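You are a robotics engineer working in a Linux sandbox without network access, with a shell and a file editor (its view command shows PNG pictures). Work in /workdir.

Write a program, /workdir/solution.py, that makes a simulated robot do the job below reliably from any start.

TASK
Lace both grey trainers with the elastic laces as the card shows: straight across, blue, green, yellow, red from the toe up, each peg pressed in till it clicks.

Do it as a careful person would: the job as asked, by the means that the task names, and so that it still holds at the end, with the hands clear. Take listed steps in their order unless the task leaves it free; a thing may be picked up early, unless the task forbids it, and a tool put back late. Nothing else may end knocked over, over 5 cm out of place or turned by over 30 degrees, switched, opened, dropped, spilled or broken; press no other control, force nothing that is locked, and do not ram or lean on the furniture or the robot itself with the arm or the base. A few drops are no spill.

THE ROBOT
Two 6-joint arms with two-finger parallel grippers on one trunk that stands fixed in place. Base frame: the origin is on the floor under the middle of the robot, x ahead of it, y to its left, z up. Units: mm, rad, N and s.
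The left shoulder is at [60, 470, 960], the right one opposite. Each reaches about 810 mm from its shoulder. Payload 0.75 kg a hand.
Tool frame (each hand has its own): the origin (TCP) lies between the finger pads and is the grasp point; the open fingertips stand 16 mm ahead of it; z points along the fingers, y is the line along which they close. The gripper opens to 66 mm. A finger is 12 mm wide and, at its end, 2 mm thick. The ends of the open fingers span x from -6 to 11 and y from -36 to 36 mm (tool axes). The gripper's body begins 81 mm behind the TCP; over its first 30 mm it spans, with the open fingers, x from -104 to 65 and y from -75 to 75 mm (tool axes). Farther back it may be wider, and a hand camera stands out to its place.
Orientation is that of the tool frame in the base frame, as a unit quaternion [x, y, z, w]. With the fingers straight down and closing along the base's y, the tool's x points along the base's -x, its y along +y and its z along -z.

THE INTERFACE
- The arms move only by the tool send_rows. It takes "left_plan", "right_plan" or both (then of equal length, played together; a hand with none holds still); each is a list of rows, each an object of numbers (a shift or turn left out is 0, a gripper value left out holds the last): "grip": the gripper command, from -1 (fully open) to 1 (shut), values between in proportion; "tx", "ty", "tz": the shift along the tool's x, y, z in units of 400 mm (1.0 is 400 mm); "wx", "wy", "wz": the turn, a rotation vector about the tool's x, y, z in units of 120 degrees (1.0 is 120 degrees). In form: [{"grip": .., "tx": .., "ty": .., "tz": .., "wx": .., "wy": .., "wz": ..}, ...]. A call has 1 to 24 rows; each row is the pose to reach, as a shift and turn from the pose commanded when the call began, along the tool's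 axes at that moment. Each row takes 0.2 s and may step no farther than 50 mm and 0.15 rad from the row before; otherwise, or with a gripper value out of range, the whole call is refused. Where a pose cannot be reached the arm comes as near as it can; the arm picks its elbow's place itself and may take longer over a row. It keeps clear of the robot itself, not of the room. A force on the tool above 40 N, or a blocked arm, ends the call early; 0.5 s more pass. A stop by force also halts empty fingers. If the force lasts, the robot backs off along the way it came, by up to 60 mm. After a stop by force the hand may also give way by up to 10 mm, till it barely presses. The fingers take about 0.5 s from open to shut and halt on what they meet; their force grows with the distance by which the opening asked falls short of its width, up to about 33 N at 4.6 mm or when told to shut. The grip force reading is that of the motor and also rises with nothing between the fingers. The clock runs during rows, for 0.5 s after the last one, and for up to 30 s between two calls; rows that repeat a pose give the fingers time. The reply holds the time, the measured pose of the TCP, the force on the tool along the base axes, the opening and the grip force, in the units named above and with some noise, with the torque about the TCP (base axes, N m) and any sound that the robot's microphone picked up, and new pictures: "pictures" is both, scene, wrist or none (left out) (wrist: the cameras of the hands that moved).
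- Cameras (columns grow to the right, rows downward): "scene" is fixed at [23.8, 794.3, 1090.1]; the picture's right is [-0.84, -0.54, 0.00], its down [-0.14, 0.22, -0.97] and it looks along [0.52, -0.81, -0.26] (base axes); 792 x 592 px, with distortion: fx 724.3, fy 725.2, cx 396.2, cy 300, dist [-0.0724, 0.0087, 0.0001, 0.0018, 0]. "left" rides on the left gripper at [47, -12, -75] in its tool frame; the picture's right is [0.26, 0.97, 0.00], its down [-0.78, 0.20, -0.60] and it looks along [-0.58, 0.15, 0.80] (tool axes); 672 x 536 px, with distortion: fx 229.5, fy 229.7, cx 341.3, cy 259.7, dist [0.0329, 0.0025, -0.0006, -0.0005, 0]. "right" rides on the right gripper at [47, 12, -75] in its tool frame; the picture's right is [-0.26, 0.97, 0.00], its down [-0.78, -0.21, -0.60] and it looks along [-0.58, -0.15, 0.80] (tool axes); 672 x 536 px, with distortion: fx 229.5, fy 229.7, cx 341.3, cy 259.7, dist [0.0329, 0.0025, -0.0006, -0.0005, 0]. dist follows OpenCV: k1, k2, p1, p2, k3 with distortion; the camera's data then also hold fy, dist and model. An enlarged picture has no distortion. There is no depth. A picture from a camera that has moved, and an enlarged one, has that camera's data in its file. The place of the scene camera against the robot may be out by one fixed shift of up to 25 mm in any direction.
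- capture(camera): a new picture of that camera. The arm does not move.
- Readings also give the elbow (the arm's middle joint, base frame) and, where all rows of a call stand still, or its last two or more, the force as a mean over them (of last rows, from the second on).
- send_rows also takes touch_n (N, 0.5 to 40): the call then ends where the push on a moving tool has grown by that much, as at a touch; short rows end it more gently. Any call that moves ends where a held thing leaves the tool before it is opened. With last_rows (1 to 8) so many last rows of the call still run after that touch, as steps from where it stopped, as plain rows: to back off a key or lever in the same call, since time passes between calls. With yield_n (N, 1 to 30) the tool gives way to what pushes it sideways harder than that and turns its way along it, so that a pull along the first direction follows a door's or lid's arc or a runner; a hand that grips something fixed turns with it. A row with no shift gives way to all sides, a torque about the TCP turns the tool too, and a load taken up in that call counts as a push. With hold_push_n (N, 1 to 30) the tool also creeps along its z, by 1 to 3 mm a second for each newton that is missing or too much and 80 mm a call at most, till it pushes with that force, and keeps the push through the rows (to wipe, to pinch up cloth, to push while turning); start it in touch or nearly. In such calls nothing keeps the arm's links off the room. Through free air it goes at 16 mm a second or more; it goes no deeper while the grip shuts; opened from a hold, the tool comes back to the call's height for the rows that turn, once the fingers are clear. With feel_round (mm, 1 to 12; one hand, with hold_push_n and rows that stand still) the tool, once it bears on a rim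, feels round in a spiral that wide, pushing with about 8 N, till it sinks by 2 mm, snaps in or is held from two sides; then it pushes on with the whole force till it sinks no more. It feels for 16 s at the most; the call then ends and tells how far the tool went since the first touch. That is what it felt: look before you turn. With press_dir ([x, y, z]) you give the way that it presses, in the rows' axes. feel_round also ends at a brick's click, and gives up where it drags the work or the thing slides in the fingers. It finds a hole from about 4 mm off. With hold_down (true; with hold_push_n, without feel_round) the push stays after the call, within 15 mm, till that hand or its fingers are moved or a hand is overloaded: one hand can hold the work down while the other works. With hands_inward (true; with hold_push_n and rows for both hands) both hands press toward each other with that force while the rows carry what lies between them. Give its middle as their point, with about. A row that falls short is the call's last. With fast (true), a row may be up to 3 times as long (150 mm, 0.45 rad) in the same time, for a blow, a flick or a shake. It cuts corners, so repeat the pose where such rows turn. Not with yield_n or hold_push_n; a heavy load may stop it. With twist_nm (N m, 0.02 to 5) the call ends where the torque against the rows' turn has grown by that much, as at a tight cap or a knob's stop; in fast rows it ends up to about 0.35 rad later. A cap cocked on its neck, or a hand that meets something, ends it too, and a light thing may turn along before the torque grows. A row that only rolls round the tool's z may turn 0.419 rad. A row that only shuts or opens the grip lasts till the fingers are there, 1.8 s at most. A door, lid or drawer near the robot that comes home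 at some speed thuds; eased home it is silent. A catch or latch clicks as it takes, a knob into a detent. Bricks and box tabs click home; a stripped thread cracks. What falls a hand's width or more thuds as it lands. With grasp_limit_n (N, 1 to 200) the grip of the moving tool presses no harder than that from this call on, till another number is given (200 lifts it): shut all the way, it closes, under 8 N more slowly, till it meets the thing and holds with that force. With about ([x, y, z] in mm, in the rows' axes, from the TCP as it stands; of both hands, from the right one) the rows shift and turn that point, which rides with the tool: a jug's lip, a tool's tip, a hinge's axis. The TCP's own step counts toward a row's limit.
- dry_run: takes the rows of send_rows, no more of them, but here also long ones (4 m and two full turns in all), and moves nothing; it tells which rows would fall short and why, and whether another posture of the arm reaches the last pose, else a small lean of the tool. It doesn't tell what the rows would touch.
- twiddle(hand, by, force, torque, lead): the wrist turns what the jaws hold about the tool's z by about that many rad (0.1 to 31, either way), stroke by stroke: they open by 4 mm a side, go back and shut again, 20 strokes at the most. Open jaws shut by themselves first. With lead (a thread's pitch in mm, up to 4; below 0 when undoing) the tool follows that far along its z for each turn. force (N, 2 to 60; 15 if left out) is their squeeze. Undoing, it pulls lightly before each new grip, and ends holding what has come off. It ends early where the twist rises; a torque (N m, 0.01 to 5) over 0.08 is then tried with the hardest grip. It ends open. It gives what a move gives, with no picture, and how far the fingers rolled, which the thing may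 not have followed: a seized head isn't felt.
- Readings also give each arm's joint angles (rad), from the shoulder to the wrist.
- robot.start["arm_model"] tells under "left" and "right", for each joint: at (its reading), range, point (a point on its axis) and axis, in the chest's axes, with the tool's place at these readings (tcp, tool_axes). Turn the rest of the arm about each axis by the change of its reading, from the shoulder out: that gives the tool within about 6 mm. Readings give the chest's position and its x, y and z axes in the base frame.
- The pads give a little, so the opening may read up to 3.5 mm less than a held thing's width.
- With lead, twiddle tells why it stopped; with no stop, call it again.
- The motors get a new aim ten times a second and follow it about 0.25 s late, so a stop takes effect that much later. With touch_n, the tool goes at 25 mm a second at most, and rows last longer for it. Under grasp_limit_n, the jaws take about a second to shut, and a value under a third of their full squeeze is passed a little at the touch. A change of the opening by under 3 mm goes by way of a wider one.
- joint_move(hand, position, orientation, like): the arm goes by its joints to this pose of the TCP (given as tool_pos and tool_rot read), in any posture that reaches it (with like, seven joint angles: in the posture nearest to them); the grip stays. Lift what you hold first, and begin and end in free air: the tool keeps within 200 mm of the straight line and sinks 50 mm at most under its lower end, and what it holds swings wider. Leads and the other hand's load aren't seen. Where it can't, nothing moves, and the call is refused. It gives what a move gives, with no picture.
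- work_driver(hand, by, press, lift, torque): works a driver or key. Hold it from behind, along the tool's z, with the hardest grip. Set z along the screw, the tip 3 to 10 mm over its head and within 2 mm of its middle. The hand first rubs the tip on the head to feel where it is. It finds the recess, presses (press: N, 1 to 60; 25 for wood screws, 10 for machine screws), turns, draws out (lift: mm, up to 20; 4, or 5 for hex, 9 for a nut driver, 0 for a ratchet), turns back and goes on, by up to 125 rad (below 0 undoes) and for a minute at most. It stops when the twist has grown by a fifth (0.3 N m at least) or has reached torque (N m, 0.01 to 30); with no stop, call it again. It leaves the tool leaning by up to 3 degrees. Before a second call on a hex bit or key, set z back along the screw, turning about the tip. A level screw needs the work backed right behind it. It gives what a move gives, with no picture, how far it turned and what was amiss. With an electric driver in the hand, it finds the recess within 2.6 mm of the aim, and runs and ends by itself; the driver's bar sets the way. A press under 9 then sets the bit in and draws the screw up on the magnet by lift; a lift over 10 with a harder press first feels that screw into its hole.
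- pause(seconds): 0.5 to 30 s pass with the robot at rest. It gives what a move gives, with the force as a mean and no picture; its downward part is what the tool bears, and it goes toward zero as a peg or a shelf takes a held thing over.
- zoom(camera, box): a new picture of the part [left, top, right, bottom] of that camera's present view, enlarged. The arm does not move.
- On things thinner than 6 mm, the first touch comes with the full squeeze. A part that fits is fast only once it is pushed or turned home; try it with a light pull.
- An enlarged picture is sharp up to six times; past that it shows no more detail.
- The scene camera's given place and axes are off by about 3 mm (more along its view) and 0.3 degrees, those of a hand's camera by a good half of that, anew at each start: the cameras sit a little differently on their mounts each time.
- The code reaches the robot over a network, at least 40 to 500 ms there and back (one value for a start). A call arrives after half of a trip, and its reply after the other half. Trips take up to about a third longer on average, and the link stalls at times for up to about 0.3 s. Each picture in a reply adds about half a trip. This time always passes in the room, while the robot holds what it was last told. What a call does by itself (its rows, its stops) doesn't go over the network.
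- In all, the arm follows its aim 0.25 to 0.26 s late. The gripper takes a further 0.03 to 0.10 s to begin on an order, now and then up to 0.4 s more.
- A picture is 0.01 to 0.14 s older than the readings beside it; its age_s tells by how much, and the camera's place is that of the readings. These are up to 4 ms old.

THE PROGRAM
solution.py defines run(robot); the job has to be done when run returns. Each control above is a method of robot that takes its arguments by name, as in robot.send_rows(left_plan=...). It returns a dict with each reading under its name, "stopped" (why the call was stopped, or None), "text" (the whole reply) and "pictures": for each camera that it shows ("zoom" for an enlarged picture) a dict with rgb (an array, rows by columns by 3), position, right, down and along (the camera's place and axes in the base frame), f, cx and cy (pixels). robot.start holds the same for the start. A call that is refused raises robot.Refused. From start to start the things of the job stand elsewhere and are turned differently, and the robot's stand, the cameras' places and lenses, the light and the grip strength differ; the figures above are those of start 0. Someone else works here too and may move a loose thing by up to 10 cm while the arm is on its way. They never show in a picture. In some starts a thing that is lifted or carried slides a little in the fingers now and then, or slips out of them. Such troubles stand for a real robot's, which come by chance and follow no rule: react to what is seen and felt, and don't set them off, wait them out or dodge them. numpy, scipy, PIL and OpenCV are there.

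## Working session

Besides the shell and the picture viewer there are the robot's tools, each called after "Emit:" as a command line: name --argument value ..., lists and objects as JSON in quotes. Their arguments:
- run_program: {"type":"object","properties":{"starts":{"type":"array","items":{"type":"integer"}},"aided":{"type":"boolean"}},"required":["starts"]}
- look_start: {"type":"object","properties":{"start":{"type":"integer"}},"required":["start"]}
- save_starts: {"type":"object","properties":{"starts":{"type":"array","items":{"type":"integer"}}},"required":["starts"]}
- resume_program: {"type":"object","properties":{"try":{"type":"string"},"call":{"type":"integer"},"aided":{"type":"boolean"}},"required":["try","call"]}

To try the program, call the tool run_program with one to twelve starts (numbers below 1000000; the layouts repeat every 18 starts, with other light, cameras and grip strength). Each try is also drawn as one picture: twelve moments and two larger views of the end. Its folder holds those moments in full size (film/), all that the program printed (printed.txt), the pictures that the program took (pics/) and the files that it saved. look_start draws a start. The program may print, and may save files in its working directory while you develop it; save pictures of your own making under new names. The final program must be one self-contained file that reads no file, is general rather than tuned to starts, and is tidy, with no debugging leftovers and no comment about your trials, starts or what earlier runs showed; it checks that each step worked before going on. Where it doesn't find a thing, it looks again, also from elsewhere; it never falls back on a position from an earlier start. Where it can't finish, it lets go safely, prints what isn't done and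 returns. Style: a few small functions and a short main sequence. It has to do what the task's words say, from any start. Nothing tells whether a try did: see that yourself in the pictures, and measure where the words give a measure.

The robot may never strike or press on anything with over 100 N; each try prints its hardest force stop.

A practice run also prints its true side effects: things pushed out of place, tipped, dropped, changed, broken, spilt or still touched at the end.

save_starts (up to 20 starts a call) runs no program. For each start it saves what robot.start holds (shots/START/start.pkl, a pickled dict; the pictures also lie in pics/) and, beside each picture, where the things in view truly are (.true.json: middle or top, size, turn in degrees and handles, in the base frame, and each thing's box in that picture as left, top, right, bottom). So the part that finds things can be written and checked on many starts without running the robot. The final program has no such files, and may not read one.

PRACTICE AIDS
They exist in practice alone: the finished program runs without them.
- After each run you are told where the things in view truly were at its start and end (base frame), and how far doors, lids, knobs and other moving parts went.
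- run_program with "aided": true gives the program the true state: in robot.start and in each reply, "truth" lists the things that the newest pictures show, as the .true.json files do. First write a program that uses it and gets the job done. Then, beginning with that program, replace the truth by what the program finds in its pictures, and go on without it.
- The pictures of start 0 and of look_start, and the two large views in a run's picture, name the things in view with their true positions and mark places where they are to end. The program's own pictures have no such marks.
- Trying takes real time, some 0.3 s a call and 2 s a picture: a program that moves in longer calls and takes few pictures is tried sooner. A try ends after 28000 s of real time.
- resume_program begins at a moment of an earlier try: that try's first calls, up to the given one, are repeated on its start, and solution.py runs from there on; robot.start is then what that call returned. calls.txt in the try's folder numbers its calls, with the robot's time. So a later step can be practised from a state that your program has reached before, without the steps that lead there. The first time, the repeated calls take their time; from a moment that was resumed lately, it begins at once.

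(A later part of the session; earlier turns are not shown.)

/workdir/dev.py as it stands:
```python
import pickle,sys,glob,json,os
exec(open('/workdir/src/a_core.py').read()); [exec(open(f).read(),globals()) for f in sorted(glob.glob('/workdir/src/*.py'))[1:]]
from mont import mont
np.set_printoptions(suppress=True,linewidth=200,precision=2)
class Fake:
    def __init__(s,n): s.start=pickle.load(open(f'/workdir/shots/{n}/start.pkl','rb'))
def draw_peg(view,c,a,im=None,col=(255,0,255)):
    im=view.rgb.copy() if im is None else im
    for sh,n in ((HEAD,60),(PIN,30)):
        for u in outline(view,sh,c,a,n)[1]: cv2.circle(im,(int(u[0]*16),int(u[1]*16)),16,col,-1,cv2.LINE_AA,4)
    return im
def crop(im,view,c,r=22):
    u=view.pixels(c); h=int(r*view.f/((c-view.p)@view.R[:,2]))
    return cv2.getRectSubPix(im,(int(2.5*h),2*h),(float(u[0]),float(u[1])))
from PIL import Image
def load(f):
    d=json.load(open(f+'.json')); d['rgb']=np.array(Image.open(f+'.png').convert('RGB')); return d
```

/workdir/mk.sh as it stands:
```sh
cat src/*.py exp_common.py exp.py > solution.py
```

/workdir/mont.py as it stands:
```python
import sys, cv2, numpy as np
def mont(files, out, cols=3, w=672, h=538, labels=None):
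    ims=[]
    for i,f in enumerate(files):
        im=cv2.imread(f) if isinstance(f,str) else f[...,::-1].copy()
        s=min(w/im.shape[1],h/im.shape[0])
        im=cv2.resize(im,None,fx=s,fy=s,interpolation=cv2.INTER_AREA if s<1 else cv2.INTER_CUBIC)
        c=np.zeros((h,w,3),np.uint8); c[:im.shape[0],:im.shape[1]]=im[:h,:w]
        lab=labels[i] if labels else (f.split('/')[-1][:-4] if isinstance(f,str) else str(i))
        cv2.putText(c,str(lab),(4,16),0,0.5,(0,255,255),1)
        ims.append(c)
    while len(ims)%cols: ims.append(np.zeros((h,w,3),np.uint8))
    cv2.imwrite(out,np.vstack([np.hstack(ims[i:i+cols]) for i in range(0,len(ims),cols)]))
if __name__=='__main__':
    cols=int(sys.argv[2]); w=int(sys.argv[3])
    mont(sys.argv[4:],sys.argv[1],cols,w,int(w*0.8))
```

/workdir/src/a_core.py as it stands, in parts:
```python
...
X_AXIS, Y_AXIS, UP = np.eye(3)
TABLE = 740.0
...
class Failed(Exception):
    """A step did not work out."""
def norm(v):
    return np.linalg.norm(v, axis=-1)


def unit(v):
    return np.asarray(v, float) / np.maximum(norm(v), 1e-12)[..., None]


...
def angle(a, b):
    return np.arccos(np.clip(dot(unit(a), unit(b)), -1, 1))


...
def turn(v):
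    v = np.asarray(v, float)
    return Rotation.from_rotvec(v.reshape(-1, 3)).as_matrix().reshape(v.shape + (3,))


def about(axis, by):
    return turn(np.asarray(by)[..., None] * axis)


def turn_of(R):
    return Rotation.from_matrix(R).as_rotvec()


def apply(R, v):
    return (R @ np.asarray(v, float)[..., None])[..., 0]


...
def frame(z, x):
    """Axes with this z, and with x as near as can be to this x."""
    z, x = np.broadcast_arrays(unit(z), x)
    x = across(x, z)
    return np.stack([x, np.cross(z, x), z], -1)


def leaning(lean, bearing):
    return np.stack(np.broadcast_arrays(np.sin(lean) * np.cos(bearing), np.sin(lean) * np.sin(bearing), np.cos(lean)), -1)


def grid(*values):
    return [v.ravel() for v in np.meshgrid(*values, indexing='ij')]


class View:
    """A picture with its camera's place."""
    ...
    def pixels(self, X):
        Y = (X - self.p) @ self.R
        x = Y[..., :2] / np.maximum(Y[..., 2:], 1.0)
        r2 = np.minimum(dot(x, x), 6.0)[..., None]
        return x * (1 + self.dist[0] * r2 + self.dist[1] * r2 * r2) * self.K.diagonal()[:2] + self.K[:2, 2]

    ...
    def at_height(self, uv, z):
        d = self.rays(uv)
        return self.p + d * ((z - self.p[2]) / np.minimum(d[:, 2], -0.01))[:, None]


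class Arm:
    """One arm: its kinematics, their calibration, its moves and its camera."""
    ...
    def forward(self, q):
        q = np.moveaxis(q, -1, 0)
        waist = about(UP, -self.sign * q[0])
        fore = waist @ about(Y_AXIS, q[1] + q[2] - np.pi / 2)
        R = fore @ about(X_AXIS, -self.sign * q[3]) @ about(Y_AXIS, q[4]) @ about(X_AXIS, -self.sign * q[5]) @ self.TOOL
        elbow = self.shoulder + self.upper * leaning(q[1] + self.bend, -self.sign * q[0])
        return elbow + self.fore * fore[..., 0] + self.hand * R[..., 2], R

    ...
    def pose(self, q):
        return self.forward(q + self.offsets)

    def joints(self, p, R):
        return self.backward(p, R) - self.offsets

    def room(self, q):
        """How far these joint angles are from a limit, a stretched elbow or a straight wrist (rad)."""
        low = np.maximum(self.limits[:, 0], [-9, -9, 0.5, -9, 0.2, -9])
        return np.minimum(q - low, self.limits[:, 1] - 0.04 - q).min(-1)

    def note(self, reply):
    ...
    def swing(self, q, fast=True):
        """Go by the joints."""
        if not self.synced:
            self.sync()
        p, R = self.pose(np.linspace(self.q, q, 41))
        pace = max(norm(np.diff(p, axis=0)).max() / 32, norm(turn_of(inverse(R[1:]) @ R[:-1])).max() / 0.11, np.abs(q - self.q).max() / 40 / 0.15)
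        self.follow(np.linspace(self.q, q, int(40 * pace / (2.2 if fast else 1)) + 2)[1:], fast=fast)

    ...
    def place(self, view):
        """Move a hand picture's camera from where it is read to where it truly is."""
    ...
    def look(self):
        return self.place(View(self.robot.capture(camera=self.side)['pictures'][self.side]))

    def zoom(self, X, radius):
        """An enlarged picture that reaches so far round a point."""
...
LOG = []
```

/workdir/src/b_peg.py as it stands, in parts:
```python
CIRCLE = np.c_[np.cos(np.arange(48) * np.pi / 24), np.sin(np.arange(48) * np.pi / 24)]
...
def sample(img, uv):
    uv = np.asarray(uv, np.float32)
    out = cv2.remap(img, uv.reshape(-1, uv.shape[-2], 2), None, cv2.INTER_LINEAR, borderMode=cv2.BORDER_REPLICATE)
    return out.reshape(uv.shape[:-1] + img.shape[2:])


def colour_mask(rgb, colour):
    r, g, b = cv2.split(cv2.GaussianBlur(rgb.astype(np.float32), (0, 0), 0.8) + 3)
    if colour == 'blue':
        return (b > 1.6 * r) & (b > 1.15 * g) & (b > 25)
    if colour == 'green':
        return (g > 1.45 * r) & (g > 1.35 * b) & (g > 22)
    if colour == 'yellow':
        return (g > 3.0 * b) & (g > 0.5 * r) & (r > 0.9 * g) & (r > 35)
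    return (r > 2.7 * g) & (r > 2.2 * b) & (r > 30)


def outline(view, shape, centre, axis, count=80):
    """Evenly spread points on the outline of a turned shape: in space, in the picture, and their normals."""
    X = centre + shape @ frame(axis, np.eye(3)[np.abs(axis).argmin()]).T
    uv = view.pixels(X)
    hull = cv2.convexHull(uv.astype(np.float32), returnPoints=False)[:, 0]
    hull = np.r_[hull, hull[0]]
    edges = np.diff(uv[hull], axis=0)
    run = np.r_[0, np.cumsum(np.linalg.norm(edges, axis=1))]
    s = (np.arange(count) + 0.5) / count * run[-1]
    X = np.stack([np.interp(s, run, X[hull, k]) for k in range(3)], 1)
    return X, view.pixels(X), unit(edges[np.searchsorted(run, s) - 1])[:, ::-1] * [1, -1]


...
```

```bash
cd /workdir && cat > src/c_shoe.py <<'E'


# A left shoe's eyelets, pair by pair from the toe, outer one first (x to the toe, y to the left), and their axes.
EYELET_HEIGHT = 77.0
EYELETS = np.array([[37.2, 25.6, -6.7], [37.2, -25.7, -6.8], [12.2, 27.5, -1.7], [12.4, -27.3, -1.8],
                    [-12.5, 28.6, 3.2], [-12.0, -28.55, 2.9], [-37.55, 29.75, 7.8], [-36.9, -29.9, 6.8]])
EYELET_AXES = unit([[.32, -.04, .95], [.32, .03, .95], [.22, .12, .97], [.21, -.14, .97],
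                    [.26, .2, .945], [.22, -.25, .94], [.19, .36, .91], [.14, -.53, .84]])
HOLE = 2.25


def fit_disc(grey, centre, shape):
    """The ellipse that bounds a dark disc in a lighter ring, or None."""
    radii = np.linspace(0.3, 1.7, 29)
    for _ in range(3):
        spokes = CIRCLE @ shape.T
        profile = sample(grey, centre + radii[:, None] * spokes[:, None])
        dark, light = np.median(profile[:, :4]), np.median(profile[:, 19:27], axis=1)
        if np.percentile(light, 15) < 1.45 * dark:
            return None
        level = (dark + np.minimum(light, np.median(light))) / 2
        k, j = np.maximum((profile > level[:, None]).argmax(1), 1), np.arange(len(CIRCLE))
        r = radii[k - 1] + 0.05 * np.clip((level - profile[j, k - 1]) / (profile[j, k] - profile[j, k - 1] + 1e-6), 0, 1)
        centre, (a, b), t = cv2.fitEllipse((centre + r[:, None] * spokes).astype(np.float32))
        if not 0.5 < a <= b < 200:
            return None
        centre, shape = np.array(centre), about(UP, np.radians(t))[:2, :2] * [a / 2, b / 2]
    return (centre, shape) if r.std() < 0.05 + 0.25 / a else None


def dark_discs(rgb, radius):
    """Middles and radii of the dark discs of about this radius (pixels) that lie on something grey."""
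    colour = rgb.astype(np.float32)
    grey = cv2.GaussianBlur(colour.mean(2), (0, 0), 0.6) + 8
    found = []
    for level in np.geomspace(16, 150, 18):
        _, labels, stats, centres = cv2.connectedComponentsWithStats((grey < level).astype(np.uint8), connectivity=4)
        area = stats[:, 4]
        for i in np.flatnonzero((area > 0.4 * radius ** 2) & (area < 9 * radius ** 2) & (area > 0.4 * stats[:, 2] * stats[:, 3])):
            x, y, w, h = stats[i, :4]
            if i == 0 or any(norm(centres[i] - c) < max(2, min(w, h) / 2) for c, _ in found):
                continue
            spread, axes = np.linalg.eigh(np.cov(np.argwhere(labels[y:y + h, x:x + w] == i)[:, ::-1].T, bias=True) + np.eye(2) / 12)
            if spread[0] > 0.06 * spread[1] and area[i] > 0.88 * 4 * np.pi * np.sqrt(spread.prod()):
                disc = fit_disc(grey, centres[i], axes * 2 * np.sqrt(spread))
                if disc:
                    found.append(disc)
    around = [np.median(sample(colour, c + 3.0 * CIRCLE @ shape.T), axis=0) for c, shape in found]
    return np.array([[*c, np.linalg.norm(shape, 2)] for (c, shape), (r, _, b) in zip(found, around) if b > 0.7 * r]).reshape(-1, 3)


class Shoe:
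    def __init__(self, sign, p, R):
        self.sign, self.p, self.R = sign, np.array(p, float), R

    def eyelets(self):
        return self.p + (EYELETS * [1, self.sign, 1]) @ self.R.T

    def axes(self):
        return (EYELET_AXES * [1, self.sign, 1]) @ self.R.T

    def discs(self, view):
        if 'discs' not in view.maps:
            discs = dark_discs(view.rgb, HOLE * view.scale(self.p))
            size = discs[:, 2] / HOLE / view.scale(view.at_height(discs[:, :2], self.p[2])) if len(discs) else discs[:, 2]
            view.maps['discs'] = discs[(size > 0.6) & (size < 1.7), :2]
        return view.maps['discs']

    def match(self, view, within):
        """The numbers and pixels of the eyelets that show near where they are expected."""
        seen = self.discs(view)
        near = norm(view.pixels(self.eyelets())[:, None] - seen) < within * view.scale(self.eyelets())[:, None]
        ks = np.flatnonzero(near.sum(1) == 1)
        return ks, seen[np.nonzero(near[ks])[1]]

    def search(self, view):
        """All full patterns of eyelets in a picture: for each, its middle and its eyelets' numbers and pixels."""
        seen = self.discs(view)
        if len(seen) < 7:
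            return []
        P, M = (view.at_height(uv, self.p[2])[:, :2] @ [1, 1j] for uv in (seen, view.pixels(self.eyelets())))
        i, j, row = grid(range(len(P)), range(len(P)), [0, 2, 4, 6])
        ratio = (P[i] - P[j]) / (M[row] - M[row + 1])
        ok = (np.abs(np.abs(ratio) - 1) < 0.2) & (np.abs(np.angle(ratio)) < 1.2)
        guesses = P[i[ok], None] + ratio[ok, None] * (M - M[row[ok], None])
        misses = np.abs(guesses[..., None] - P)
        patterns = []
        for miss in sorted(misses, key=lambda m: np.minimum(m.min(1), 7).sum()):
            ks = np.flatnonzero(miss.min(1) < 7)
            which = miss.argmin(1)[ks]
            if len(ks) >= 7 and all(abs(P[which].mean() - middle) > 60 for middle, _, _ in patterns):
                patterns.append((P[which].mean(), ks, seen[which]))
        return patterns

    def fit(self, view, ks, seen, shift, spin):
        """Move the shoe so that its eyelets lie where a picture shows them; gives the miss that remains (mm)."""
        model, scale = self.eyelets()[ks] - self.p, view.scale(self.p)

        def misses(x):
            return np.r_[(view.pixels(self.p + x[:3] + model @ turn(x[3:]).T) - seen).ravel() / scale / 0.15, x / [shift, shift, 0.7, 0.004, 0.004, spin]]
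        found = least_squares(misses, np.zeros(6), x_scale=[1, 1, 1, .01, .01, .01])
        self.p, self.R = self.p + found.x[:3], turn(found.x[3:]) @ self.R
        return np.abs(found.fun[:-6]).max() * 0.15


def view_pose(arm, X, back, roll, distance):
    """Joint angles at which the hand, leaning back along this direction, has a point in plain view."""
    R = frame(-back, arm.shoulder - X - UP * 1000) @ about(UP, roll)
    return arm.joints(X - apply(R, [15 + 0.12 * (distance - 100), 0, distance]), R)


def bearing_to(a, b):
    return np.arctan2(b[1] - a[1], b[0] - a[0])


def find_shoe(arm):
    """The shoe on the arm's side."""
    for x, y in ((500, 40), (420, 40), (560, 100), (460, 160), (480, -40), (360, 100)):
        X = np.array([x, arm.sign * y, TABLE + EYELET_HEIGHT])
        arm.swing(view_pose(arm, X, leaning(0.25, np.pi), 0, 215))
        view, shoe = arm.zoom(X, 190), Shoe(arm.sign, X, np.eye(3))
        patterns = shoe.search(view)
        KEEP.append(('find', view))
        if len(patterns) == 2:
            _, ks, seen = max(patterns, key=lambda pattern: arm.sign * pattern[0].imag)
            shoe.fit(view, ks, seen, 300, 1)
            return shoe
    raise Failed('the two shoes were not found')


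def calibrate(arm, shoe):
    """Look at the eyelets from many sides, and fit the joints' offsets and the camera's seat to what is seen."""
    sights = []

    def misses(x):
        arm.offsets, arm.mount = np.r_[0, x[:5]], x[5:11]
        shoe.p, shoe.R = x[11:14], turn(x[14:])
        found = [(arm.place(view).pixels(shoe.eyelets()[ks]) - seen).ravel() / view.scale(shoe.p) / 0.15 for view, ks, seen in sights]
        return np.r_[np.concatenate(found), x[:11] / [.005, .005, .04, .04, .04, 1.5, 1.5, 1.5, .003, .003, .003], (x[13] - TABLE - EYELET_HEIGHT) / 2, x[14:16] / 0.01]
    x = np.r_[np.zeros(11), shoe.p, turn_of(shoe.R)]
    for lean, side, roll, distance in ((.35, 0, 0, 120), (.55, -.8, 0, 70), (.45, -.3, -1.5, 100), (.75, -.6, np.pi, 90), (.4, -.9, np.pi, 60),
                                       (.5, .8, 0, 110), (.45, .3, 1.5, 70), (.75, .6, np.pi, 70), (.5, 1.0, np.pi, 110)):
        q = view_pose(arm, shoe.p, leaning(lean, bearing_to(shoe.p, arm.shoulder) + arm.sign * side), arm.sign * roll, distance)
        if arm.room(q) < 0:
            print('skip', lean, side, roll, q)
            continue
        arm.swing(q)
        view = arm.zoom(shoe.p, 65)
        KEEP.append(('cal', view))
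        patterns = shoe.search(view)
        if len(patterns) == 1:
            sights.append((view, *patterns[0][1:]))
            x = least_squares(misses, x, x_scale='jac', loss='soft_l1', f_scale=2, max_nfev=12).x
            miss = misses(x)
            arm.note(arm.reply)
        else:
            print('no pattern', lean, side, roll, len(patterns))
    print('calibrated', arm.side, len(sights), miss.std() * 0.15, x[:5] * 1000, x[5:8], x[8:11] * 1000, shoe.p, np.degrees(x[14:]))
KEEP = []
E
python3 - <<'E'
s=open('/workdir/src/b_peg.py').read()
a=s.index('def colour_mask'); b=s.index('def outline')
s=s[:a]+'''def tint(view, colour):
    """How strongly each pixel has a lace's colour: about 0 for grey and 1 for the lace."""
    if colour not in view.maps:
        r, g, b = cv2.split(cv2.GaussianBlur(view.rgb.astype(np.float32), (0, 0), 0.7))
        if colour == 'blue':
            main, rest, full = b, np.maximum(r, 0.8 * g), 0.6
        elif colour == 'green':
            main, rest, full = g, np.maximum(r, b), 0.5
        elif colour == 'yellow':
            main, rest, full = g, b + 2 * np.maximum(g - r, 0) + np.maximum(r - 1.8 * g, 0), 0.88
        else:
            main, rest, full = r, np.maximum(g, b), 0.8
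        view.maps[colour] = np.clip((main - rest) / (main + 6) / full, 0, 1)
    return view.maps[colour]


'''+s[b:]
open('/workdir/src/b_peg.py','w').write(s)
E
cat > t12.py <<'E'
from dev import *
ims=[]
for n in (3,11,12,14,16,8):
    v=View(Fake(n).start['pictures']['left']); im=np.zeros_like(v.rgb)
    for c,col in zip(('blue','green','yellow','red'),((0,0,255),(0,255,0),(255,255,0),(255,0,0))):
        t=tint(v,c); im[t>0.55]=np.array(col)//3; im[t>0.72]=col
    ims+=[v.rgb,im]
mont(ims,'v/a.png',4,500,400)
E
python3 t12.py
```

```text
(no output)
```

View /workdir/v/a.png

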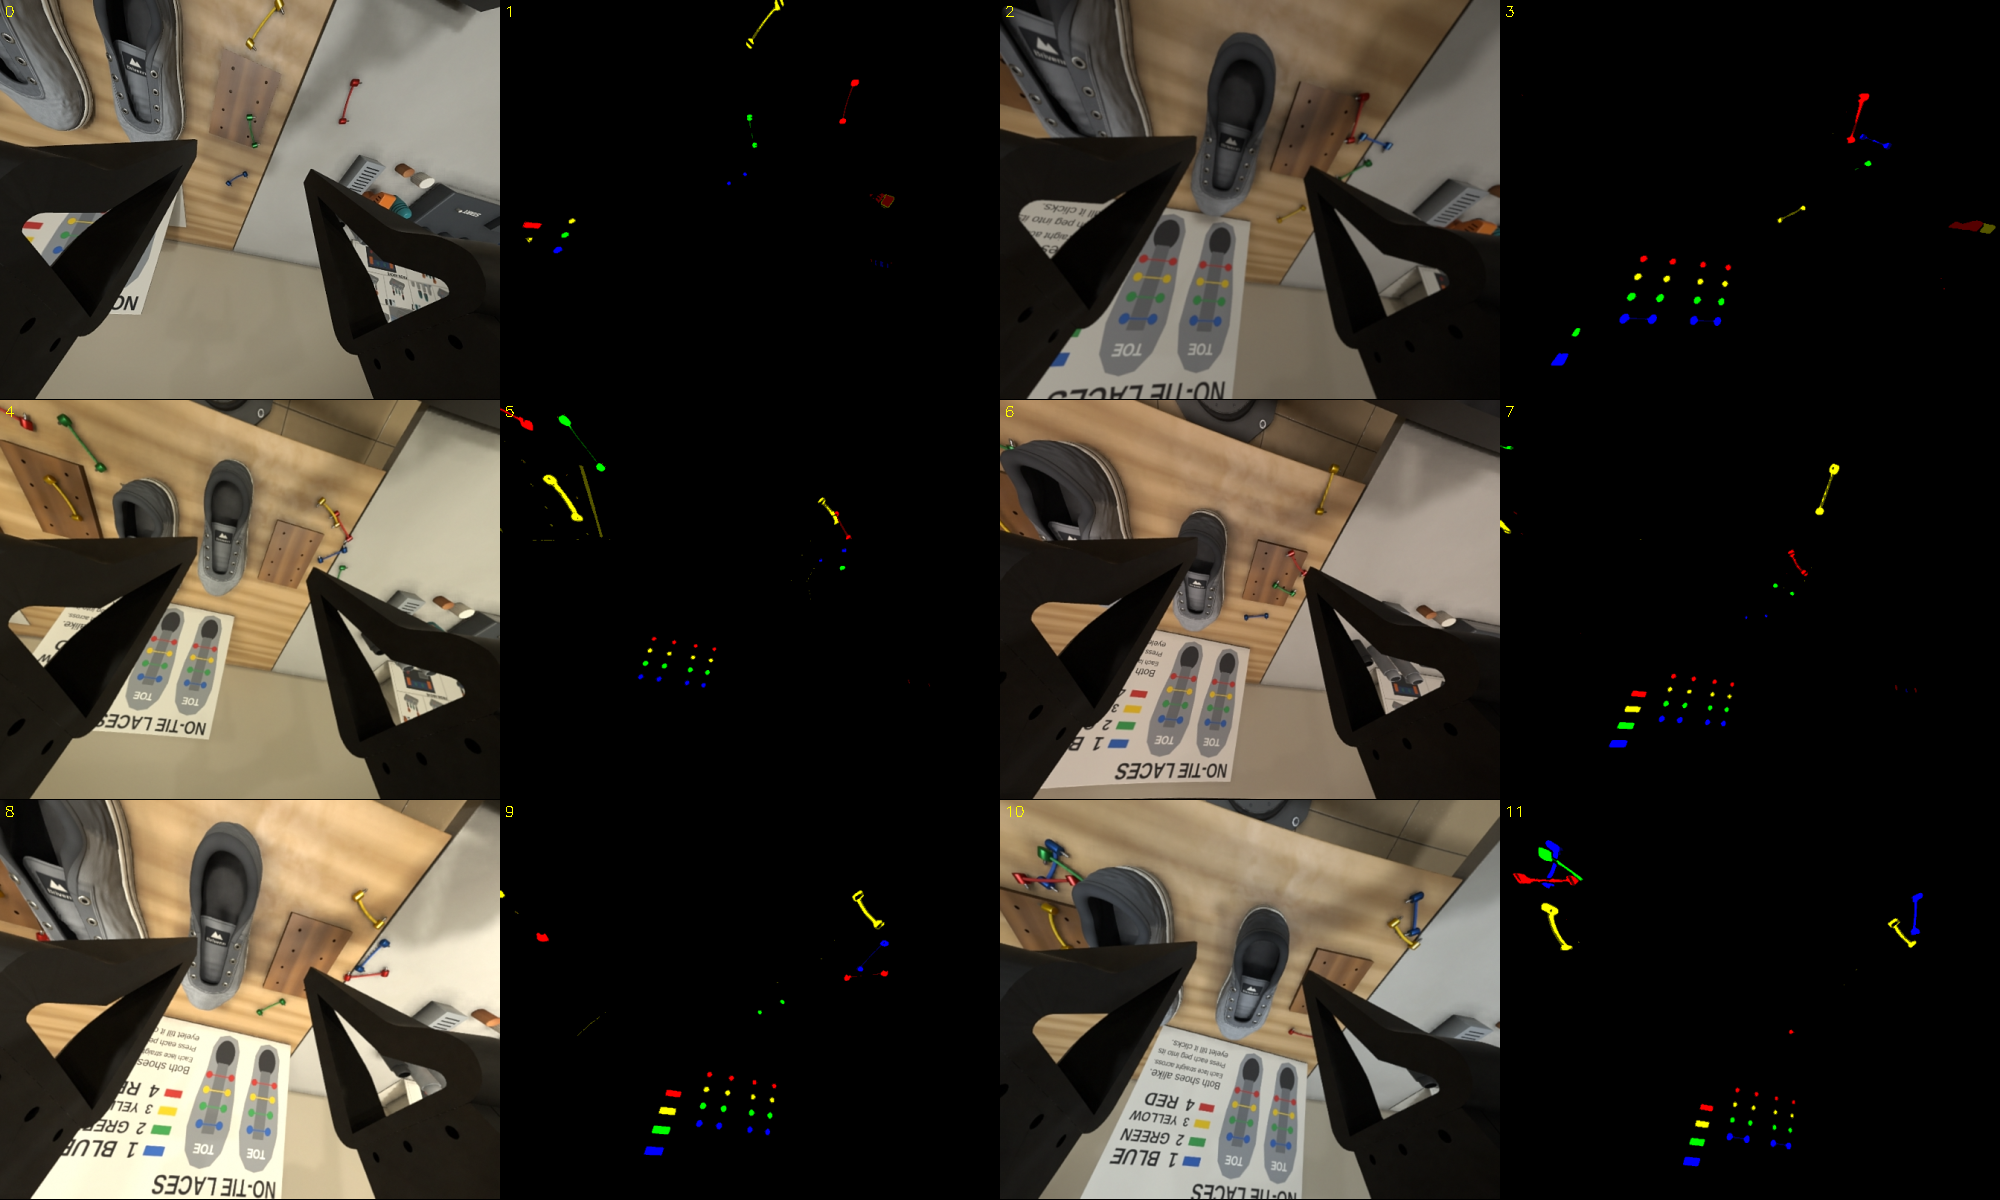

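```bash
cd /workdir && sed -i '/KEEP/d' src/c_shoe.py && cat > exp_common.py <<'E'

import pickle, time
np.set_printoptions(suppress=True, linewidth=200, precision=2)
KEEP, TAG = [], ['']
def keeping(f):
    def g(self, *a, **k):
        v = f(self, *a, **k)
        import sys
        KEEP.append(dict(tag=TAG[0], by=sys._getframe(1).f_code.co_name, side=self.side, p=v.p, R=v.R, tool=v.tool, q=v.q, armq=self.q, width=self.width, args=a, time=self.reply['time_s']))
        return v
    return g
Arm.zoom, Arm.look = keeping(Arm.zoom), keeping(Arm.look)
def dump(**more):
    pickle.dump(dict(views=KEEP, moves=LOG, **more), open('log.pkl', 'wb'))
E
cat > exp.py <<'E'
def park(arm):
    arm.swing(arm.joints(np.array([340, arm.sign * 430, 1000.]), frame(-leaning(0.3, np.pi), -X_AXIS)))
def patches(view, colour):
    t = tint(view, colour)
    n, labels, stats, centres = cv2.connectedComponentsWithStats((t > dict(blue=.3, green=.35, yellow=.72, red=.68)[colour]).astype(np.uint8))
    if n < 2: return []
    X = view.at_height(centres[1:], 748); area = stats[1:, 4] / view.scale(X) ** 2
    return [(a, x) for a, x in zip(area, X) if 25 < a < 1200]
def run(robot):
    t0 = time.process_time()
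    arms = [Arm(robot, s) for s in ('left', 'right')]; out = {}
    for A in arms: park(A)
    try:
      for A in arms:
        shoe = find_shoe(A); calibrate(A, shoe)
        out[A.side] = dict(offsets=A.offsets, mount=A.mount, p=shoe.p, R=shoe.R, eye=A.eye)
        TAG[0] = 'survey'; views = []
        for x, y, lean in ((290, 250, 0.0), (530, 280, 0.25)):
            A.swing(view_pose(A, np.array([x, A.sign * y, 740.]), leaning(lean, np.pi), 0, 250)); views.append(A.look())
        for colour in ('blue', 'green', 'yellow', 'red'):
            TAG[0] = colour
            c = [(a, x) for v in views for a, x in patches(v, colour) if 150 < x[0] < shoe.p[0] + 190 and -10 < A.sign * (x[1] - shoe.p[1]) < 450]
            if not c: print('no', colour); continue
            X = max(c, key=lambda c: c[0])[1]
            for lean, side, roll in ((.3, -.6, 0), (.5, .6, 0)):
                for more in (0, .15, .3, .45):
                    q = view_pose(A, X, leaning(lean + more, bearing_to(X, A.shoulder) + A.sign * side), roll, 120)
                    if A.room(q) > 0:
                        A.swing(q); A.zoom(X, 55); break
                else: print('cannot view', colour, X)
        park(A)
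    finally:
        dump(out=out); print('cpu', time.process_time() - t0)
E
sh mk.sh; cat > t13.py <<'E'
from dev import *
A=Arm(Fake(0),'left'); P=np.array([521,137,817.])
for X in (P,P-[80,0,0],P+[20,-60,0]):
  for lean, side, roll, distance in ((.35, 0, 0, 120), (.55, -.8, 0, 70), (.45, -.3, -1.5, 100), (.75, -.6, np.pi, 90), (.4, -.9, np.pi, 60),(.5, .8, 0, 110), (.45, .3, 1.5, 70), (.75, .6, np.pi, 70), (.5, 1.0, np.pi, 110)):
    q=view_pose(A,X,leaning(lean,bearing_to(X,A.shoulder)+side),roll,distance); print(q,A.room(q).round(2))
  print()
for x, y in ((500, 40), (420, 40), (560, 100), (460, 160), (480, -40), (360, 100)):
    q=view_pose(A, np.array([x,y,817.]), leaning(0.25, np.pi), 0, 215); print(q,A.room(q),A.pose(q)[0])
for x, y, lean in ((290, 250, 0.0), (530, 280, 0.25)):
    q=view_pose(A, np.array([x, A.sign * y, 740.]), leaning(lean, np.pi), 0, 250); print(q,A.room(q),A.pose(q)[0],A.pose(q)[1][:,0])
q=A.joints(np.array([340, 430, 1000.]), frame(-leaning(0.3, np.pi), -X_AXIS)); print(q,A.room(q))
E
python3 t13.py
```

```text
[ 0.63  0.46  1.38 -0.    0.95  0.  ] 0.72
[ 0.42  0.59  1.4   0.59  0.92 -0.83] 0.59
[0.51 0.42 1.57 0.26 0.75 1.12] 0.55
[0.35 0.42 1.83 1.06 0.65 1.79] 0.45
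[0.46 0.63 1.33 0.41 1.02 2.48] 0.53
[ 0.84  0.54  1.34 -0.49  1.04  0.72] 0.64
[ 0.73  0.49  1.55 -0.27  0.7  -1.12] 0.5
[ 0.88  0.48  1.79 -1.08  0.62 -1.79] 0.42
[ 0.89  0.56  1.36 -0.53  1.13 -2.28] 0.62

[ 0.72  0.26  1.69 -0.    0.84  0.  ] 0.64
[ 0.49  0.41  1.72  0.66  0.82 -0.99] 0.62
[0.58 0.24 1.86 0.31 0.65 1.04] 0.45
[0.39 0.28 2.08 1.17 0.63 1.59] 0.43
[0.53 0.45 1.66 0.46 0.9  2.36] 0.66
[ 0.96  0.34  1.66 -0.54  0.94  0.85] 0.74
[ 0.83  0.32  1.85 -0.32  0.59 -1.03] 0.39
[ 1.01  0.33  2.05 -1.22  0.6  -1.56] 0.4
[ 1.02  0.37  1.67 -0.57  1.04 -2.14] 0.81

[ 0.69  0.66  1.04 -0.    1.09  0.  ] 0.53
[ 0.5   0.78  1.06  0.53  1.04 -0.7 ] 0.41
[0.58 0.59 1.29 0.23 0.86 1.18] 0.59
[0.44 0.56 1.58 0.94 0.68 1.98] 0.48
[0.54 0.83 0.96 0.37 1.17 2.59] 0.35
[ 0.88  0.74  0.99 -0.45  1.16  0.61] 0.45
[ 0.77  0.66  1.26 -0.23  0.82 -1.19] 0.52
[ 0.91  0.61  1.54 -0.95  0.66 -1.99] 0.46
[ 0.93  0.75  1.01 -0.5   1.25 -2.41] 0.43

[ 0.89  0.94  0.2  -0.2   1.84  0.23] -0.30406596216121695 [ 455.19   42.17 1020.39]
[ 1.01  0.68  0.65 -0.21  1.67  0.32] 0.15117800736449127 [ 388.95   22.48 1030.97]
[ 0.74  0.94  0.2  -0.17  1.82  0.19] -0.30406596216121695 [ 516.    100.53 1021.9 ]
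[ 0.79  0.34  1.22 -0.18  1.4   0.32] 0.7223534667814815 [ 431.6   146.77 1031.65]
[ 1.    0.98  0.2  -0.22  1.83  0.24] -0.30406596216121695 [ 410.91    0.03 1001.62]
[ 1.05  0.3   1.29 -0.22  1.43  0.44] 0.7258195560099783 [ 329.28   82.93 1031.05]
[ 0.76  0.    1.81 -0.    1.33 -0.  ] 0.8246385835444254 [313.85 227.19 990.  ] [-0.72  0.69 -0.  ]
[ 0.47  0.28  1.45 -0.12  1.19  0.22] 0.8976298923078201 [498.83 270.72 990.06] [-0.93  0.28 -0.24]
[ 0.18 -0.42  2.22 -0.06  1.05  0.2 ] 0.8494598496114611
```

```bash
cd /workdir && python3 - <<'E'
s=open('src/c_shoe.py').read()
a=s.index('def view_pose'); b=s.index('def find_shoe')
s=s[:a]+'''def bearing_to(a, b):
    return np.arctan2(b[1] - a[1], b[0] - a[0])


def view_pose(arm, X, distance, lean, side=0.0, roll=0.0):
    """Joint angles that put a point in plain view. The hand leans back to its shoulder, or so far to the side of it."""
    back = leaning(lean + np.arange(0.01, 0.7, 0.08), bearing_to(X, arm.shoulder) + arm.sign * side)
    R = frame(-back, -UP) @ about(UP, arm.sign * roll)
    q = arm.joints(X - apply(R, [15 - 0.12 * (distance - 100), 0, distance]), R)
    return next(iter(q[arm.room(q) > 0.1]), None)


'''+s[b:]
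s=s.replace("""        arm.swing(view_pose(arm, X, leaning(0.25, np.pi), 0, 215))
""","""        arm.swing(view_pose(arm, X, 200, 0.25, 0.3))
""").replace("((500, 40), (420, 40), (560, 100), (460, 160), (480, -40), (360, 100))","((490, 30), (420, 30), (540, 90), (460, 130), (470, -30), (360, 80))")
s=s.replace("""        q = view_pose(arm, shoe.p, leaning(lean, bearing_to(shoe.p, arm.shoulder) + arm.sign * side), arm.sign * roll, distance)
        if arm.room(q) < 0:""","""        q = view_pose(arm, shoe.p, distance, lean, side, roll)
        if q is None:""")
open('src/c_shoe.py','w').write(s)
s=open('exp.py').read()
s=s.replace("for x, y, lean in ((290, 250, 0.0), (530, 280, 0.25)):","for x, y, lean in ((290, 250, 0.0), (520, 280, 0.15)):").replace("view_pose(A, np.array([x, A.sign * y, 740.]), leaning(lean, np.pi), 0, 250)","view_pose(A, np.array([x, A.sign * y, 740.]), 250, lean, 0.5)")
a=s.index("                for more in"); b=s.index("        park(A)\n    finally")
s=s[:a]+"""                q = view_pose(A, X, 120, lean, side, roll)
                if q is not None: A.swing(q); A.zoom(X, 55)
                else: print('cannot view', colour, X)
"""+s[b:]
open('exp.py','w').write(s)
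E
cat > t13.py <<'E'
from dev import *
A=Arm(Fake(0),'left')
for x, y in ((490, 30), (420, 30), (540, 90), (460, 130), (470, -30), (360, 80)):
    q=view_pose(A, np.array([x,y,817.]), 200,.25,.3); print(q,A.room(q),A.pose(q)[0],A.pose(q)[1][:,2])
for x, y, lean in ((290, 250, 0.0), (520, 280, 0.15)):
    q=view_pose(A, np.array([x, A.sign * y, 740.]), 250, lean, 0.5); print(q,A.room(q),A.pose(q)[0],A.pose(q)[1][:,0])
E
python3 t13.py; sh mk.sh
```

```text
[ 0.85  0.62  0.84 -0.09  1.44  0.36] 0.3367930929495201 [ 447.35   53.13 1011.05] [ 0.23 -0.12 -0.97]
[ 0.95  0.41  1.19 -0.09  1.3   0.38] 0.6857813103288648 [ 379.55   56.79 1011.05] [ 0.21 -0.14 -0.97]
[ 0.73  0.6   0.86 -0.09  1.43  0.36] 0.3647525754287705 [ 494.76  107.53 1011.05] [ 0.24 -0.09 -0.97]
[ 0.77  0.25  1.43 -0.1   1.22  0.39] 0.9254452649377622 [ 415.4   149.09 1011.05] [ 0.24 -0.1  -0.97]
[ 0.96  0.63  0.85 -0.13  1.35  0.38] 0.35098630601833225 [ 416.72    5.21 1006.55] [ 0.28 -0.18 -0.94]
[ 0.99  0.14  1.58 -0.1   1.18  0.4 ] 0.9784106600974574 [ 320.38  108.   1011.05] [ 0.21 -0.15 -0.97]
[ 0.77 -0.13  1.95 -0.01  1.31  0.51] 0.8511182564258855 [284.69 251.43 989.96] [-0.97  0.26 -0.01]
[ 0.47  0.27  1.47 -0.09  1.27  0.6 ] 0.886929475782996 [477.46 275.37 986.33] [-0.98 -0.11 -0.16]
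```

Emit:
run_program --starts '[1,3]'

```text
start 1: the program crashed; ended at 64 s after 57 calls; force stops 0; side effects: none; picture: runs/015_start1/film.png
truly, at the start (base frame, mm): blue elastic lace middle [423.0, 339.0, 746.0]; blue lace peg middle [418.0, 311.0, 746.0], turned 72.0 degrees; blue lace peg middle [435.0, 364.0, 746.0], turned -108.0 degrees; blue elastic lace middle [416.0, -227.0, 757.0]; blue lace peg middle [419.0, -255.0, 758.0], turned 88.0 degrees; blue lace peg middle [423.0, -200.0, 758.0], turned -94.0 degrees; green elastic lace middle [489.0, 338.0, 746.0]; green lace peg middle [459.0, 333.0, 750.0], turned 6.0 degrees; green lace peg middle [519.0, 344.0, 750.0], turned -167.0 degrees; green elastic lace middle [606.0, -168.0, 746.0]; green lace peg middle [620.0, -196.0, 746.0], turned 126.0 degrees; green lace peg middle [587.0, -143.0, 746.0], turned -63.0 degrees; yellow elastic lace middle [380.0, 320.0, 748.0]; yellow lace peg middle [360.0, 295.0, 746.0], turned 60.0 degrees; yellow lace peg middle [394.0, 349.0, 746.0], turned -125.0 degrees; yellow elastic lace middle [456.0, -234.0, 760.0]
truly, at the end (base frame, mm): blue elastic lace middle [423.0, 339.0, 746.0]; blue lace peg middle [418.0, 311.0, 746.0], turned 72.0 degrees; blue lace peg middle [435.0, 364.0, 746.0], turned -108.0 degrees; blue elastic lace middle [416.0, -227.0, 757.0]; blue lace peg middle [419.0, -255.0, 758.0], turned 88.0 degrees; blue lace peg middle [423.0, -200.0, 758.0], turned -94.0 degrees; green elastic lace middle [489.0, 338.0, 746.0]; green lace peg middle [459.0, 333.0, 750.0], turned 6.0 degrees; green lace peg middle [519.0, 344.0, 750.0], turned -167.0 degrees; green elastic lace middle [606.0, -168.0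, 746.0]; green lace peg middle [620.0, -196.0, 746.0], turned 126.0 degrees; green lace peg middle [587.0, -143.0, 746.0], turned -63.0 degrees; yellow elastic lace middle [380.0, 320.0, 748.0]; yellow lace peg middle [360.0, 295.0, 746.0], turned 60.0 degrees; yellow lace peg middle [394.0, 349.0, 746.0], turned -125.0 degrees; yellow elastic lace middle [456.0, -234.0, 760.0]
no pattern 0.75 -0.6 3.141592653589793 0
calibrated left 8 0.10002924689461865 [ 2.16  3.41 20.99 12.56 -1.68] [ 1.16 -0.29 -1.  ] [-1.76 -0.77  0.01] [465.24  86.4  814.79] [-0.07  0.06 -0.38]
cpu 2.306173093
Traceback (most recent call last):
  File "solution.py", line 562, in run
    shoe = find_shoe(A); calibrate(A, shoe)
  File "solution.py", line 504, in find_shoe
    raise Failed('the two shoes were not found')
<run_path>.Failed: the two shoes were not found

start 3: the program crashed; ended at 49 s after 41 calls; force stops 0; side effects: none; picture: runs/015_start3/film.png
truly, at the start (base frame, mm): blue elastic lace middle [569.0, 336.0, 744.0]; blue lace peg middle [594.0, 323.0, 746.0], turned 149.0 degrees; blue lace peg middle [553.0, 358.0, 746.0], turned -49.0 degrees; blue elastic lace middle [233.0, -134.0, 745.0]; blue lace peg middle [233.0, -106.0, 746.0], turned -84.0 degrees; blue lace peg middle [244.0, -160.0, 746.0], turned 108.0 degrees; green elastic lace middle [437.0, 338.0, 759.0]; green lace peg middle [461.0, 357.0, 758.0], turned -146.0 degrees; green lace peg middle [408.0, 328.0, 758.0], turned 21.0 degrees; green elastic lace middle [474.0, -283.0, 744.0]; green lace peg middle [472.0, -252.0, 746.0], turned -99.0 degrees; green lace peg middle [471.0, -313.0, 746.0], turned 95.0 degrees; yellow elastic lace middle [272.0, 305.0, 744.0];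 yellow lace peg middle [246.0, 325.0, 746.0], turned -35.0 degrees; yellow lace peg middle [302.0, 296.0, 746.0], turned 160.0 degrees; yellow elastic lace middle [399.0, -183.0, 759.0]
truly, at the end (base frame, mm): blue elastic lace middle [569.0, 336.0, 744.0]; blue lace peg middle [594.0, 323.0, 746.0], turned 149.0 degrees; blue lace peg middle [553.0, 358.0, 746.0], turned -49.0 degrees; blue elastic lace middle [233.0, -134.0, 745.0]; blue lace peg middle [233.0, -106.0, 746.0], turned -84.0 degrees; blue lace peg middle [244.0, -160.0, 746.0], turned 108.0 degrees; green elastic lace middle [437.0, 338.0, 759.0]; green lace peg middle [461.0, 357.0, 758.0], turned -146.0 degrees; green lace peg middle [408.0, 328.0, 758.0], turned 21.0 degrees; green elastic lace middle [474.0, -283.0, 744.0]; green lace peg middle [472.0, -252.0, 746.0], turned -99.0 degrees; green lace peg middle [471.0, -313.0, 746.0], turned 95.0 degrees; yellow elastic lace middle [272.0, 305.0, 744.0]; yellow lace peg middle [246.0, 325.0, 746.0], turned -35.0 degrees; yellow lace peg middle [302.0, 296.0, 746.0], turned 160.0 degrees; yellow elastic lace middle [399.0, -183.0, 759.0]
no pattern 0.55 -0.8 0 0
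calibrated left 8 0.07513522769452777 [ -0.83   5.86   4.93 -11.18  55.  ] [0.11 0.81 1.27] [ 1.96 -2.46 -0.41] [421.13 139.33 817.01] [-0.19 -0.19 -0.26]
cpu 1.627676236
Traceback (most recent call last):
  File "solution.py", line 574, in run
    if q is not None: A.swing(q); A.zoom(X, 55)
                      ~~~~~~~^^^
  File "solution.py", line 225, in swing
    self.follow(np.linspace(self.q, q, int(40 * pace / (2.2 if fast else 1)) + 2)[1:], fast=fast)
    ~~~~~~~~~~~^^^^^^^^^^^^^^^^^^^^^^^^^^^^^^^^^^^^^^^^^^^^^^^^^^^^^^^^^^^^^^^^^^^^^^^^^^^^^^^^^^
  File "solution.py", line 195, in follow
    raise Failed('the arm was stopped: ' + str(self.reply['stopped']))
<run_path>.Failed: the arm was stopped: None
```

```bash
cd /workdir; python3 mont.py v/a.png 4 480 $(ls runs/015_start1/pics/*_zoom.png | tail -6) $(ls runs/015_start1/pics/*_zoom.png | sed -n '1p;5p') $(ls runs/015_start3/pics/*_zoom.png | sed -n '1p;3p;11p;12p'); cat > t14.py <<'E'
from dev import *
d=pickle.load(open('runs/015_start3/log.pkl','rb'))
for m in d['moves'][-4:]: print(m[1],m[2],m[4])
A=Arm(Fake(3),'left'); print(A.eye[0])
fs=sorted(f for f in glob.glob('runs/015_start3/pics/*.png') if '/000_' not in f)
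for k,f in zip(d['views'],fs):
    v=View(load(f[:-4])); p,R=A.forward(k['armq']); print((v.p-p)@R, turn_of(A.eye[1].T@R.T@v.R)*1000)
E
python3 t14.py
```

```text
[ 0.46  0.4   1.8  -0.61  0.66  1.18] [ 0.46  0.37  1.8  -0.62  0.66  1.19] [ 0.46  0.41  1.8  -0.62  0.66  1.19]
[ 0.21  0.13  2.14  0.32  0.67 -1.04] [ 0.2   0.1   2.14  0.34  0.68 -1.05] [ 0.2   0.13  2.14  0.34  0.68 -1.05]
[ 0.64  0.08  2.31 -0.81  0.56  1.49] [ 0.64  0.06  2.31 -0.82  0.56  1.5 ] [ 0.64  0.08  2.31 -0.81  0.56  1.49]
[ 0.4  -0.34  2.67  0.39  0.66 -1.25] [ 0.4  -0.35  2.66  0.4   0.67 -1.24] [ 0.4  -0.34  2.66  0.39  0.66 -1.24]
[ 46.64 -12.29 -75.  ]
[ 45.47 -11.32 -74.78] [-0.41  4.07  0.11]
[ 47.68 -10.45 -72.89] [2.06 7.28 3.27]
[ 48.17 -12.34 -74.55] [0.31 1.13 1.7 ]
[ 46.89 -12.44 -74.6 ] [-0.36  1.37  2.07]
[ 46.58 -12.51 -74.8 ] [-0.28  0.11 -0.02]
[ 46.37 -13.29 -75.09] [ 3.62  1.37 -0.13]
[ 46.39 -13.51 -74.88] [-1.23 -3.72  2.41]
[ 46.97 -12.2  -74.88] [ 0.5  -0.72  3.47]
[ 47.39 -12.67 -74.54] [2.15 1.18 5.82]
[ 47.25 -12.68 -74.61] [ 8.62 -0.1   7.26]
[ 47.06 -12.48 -74.82] [-0.57  2.98 -3.25]
[ 46.85 -12.66 -75.05] [ 1.67  4.76 -3.13]
[ 45.87 -13.17 -75.13] [-1.69 -1.26  0.43]
[ 47.14 -12.48 -73.95] [0.29 1.24 0.84]
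[ 47.07 -12.3  -74.54] [-2.35 -0.64  3.08]
[ 47.12 -12.75 -74.71] [-0.77  1.98 -1.53]
[ 47.11 -12.86 -74.84] [-1.13 -2.25  2.31]
[ 47.27 -12.66 -74.99] [-1.04  0.94  1.33]
```

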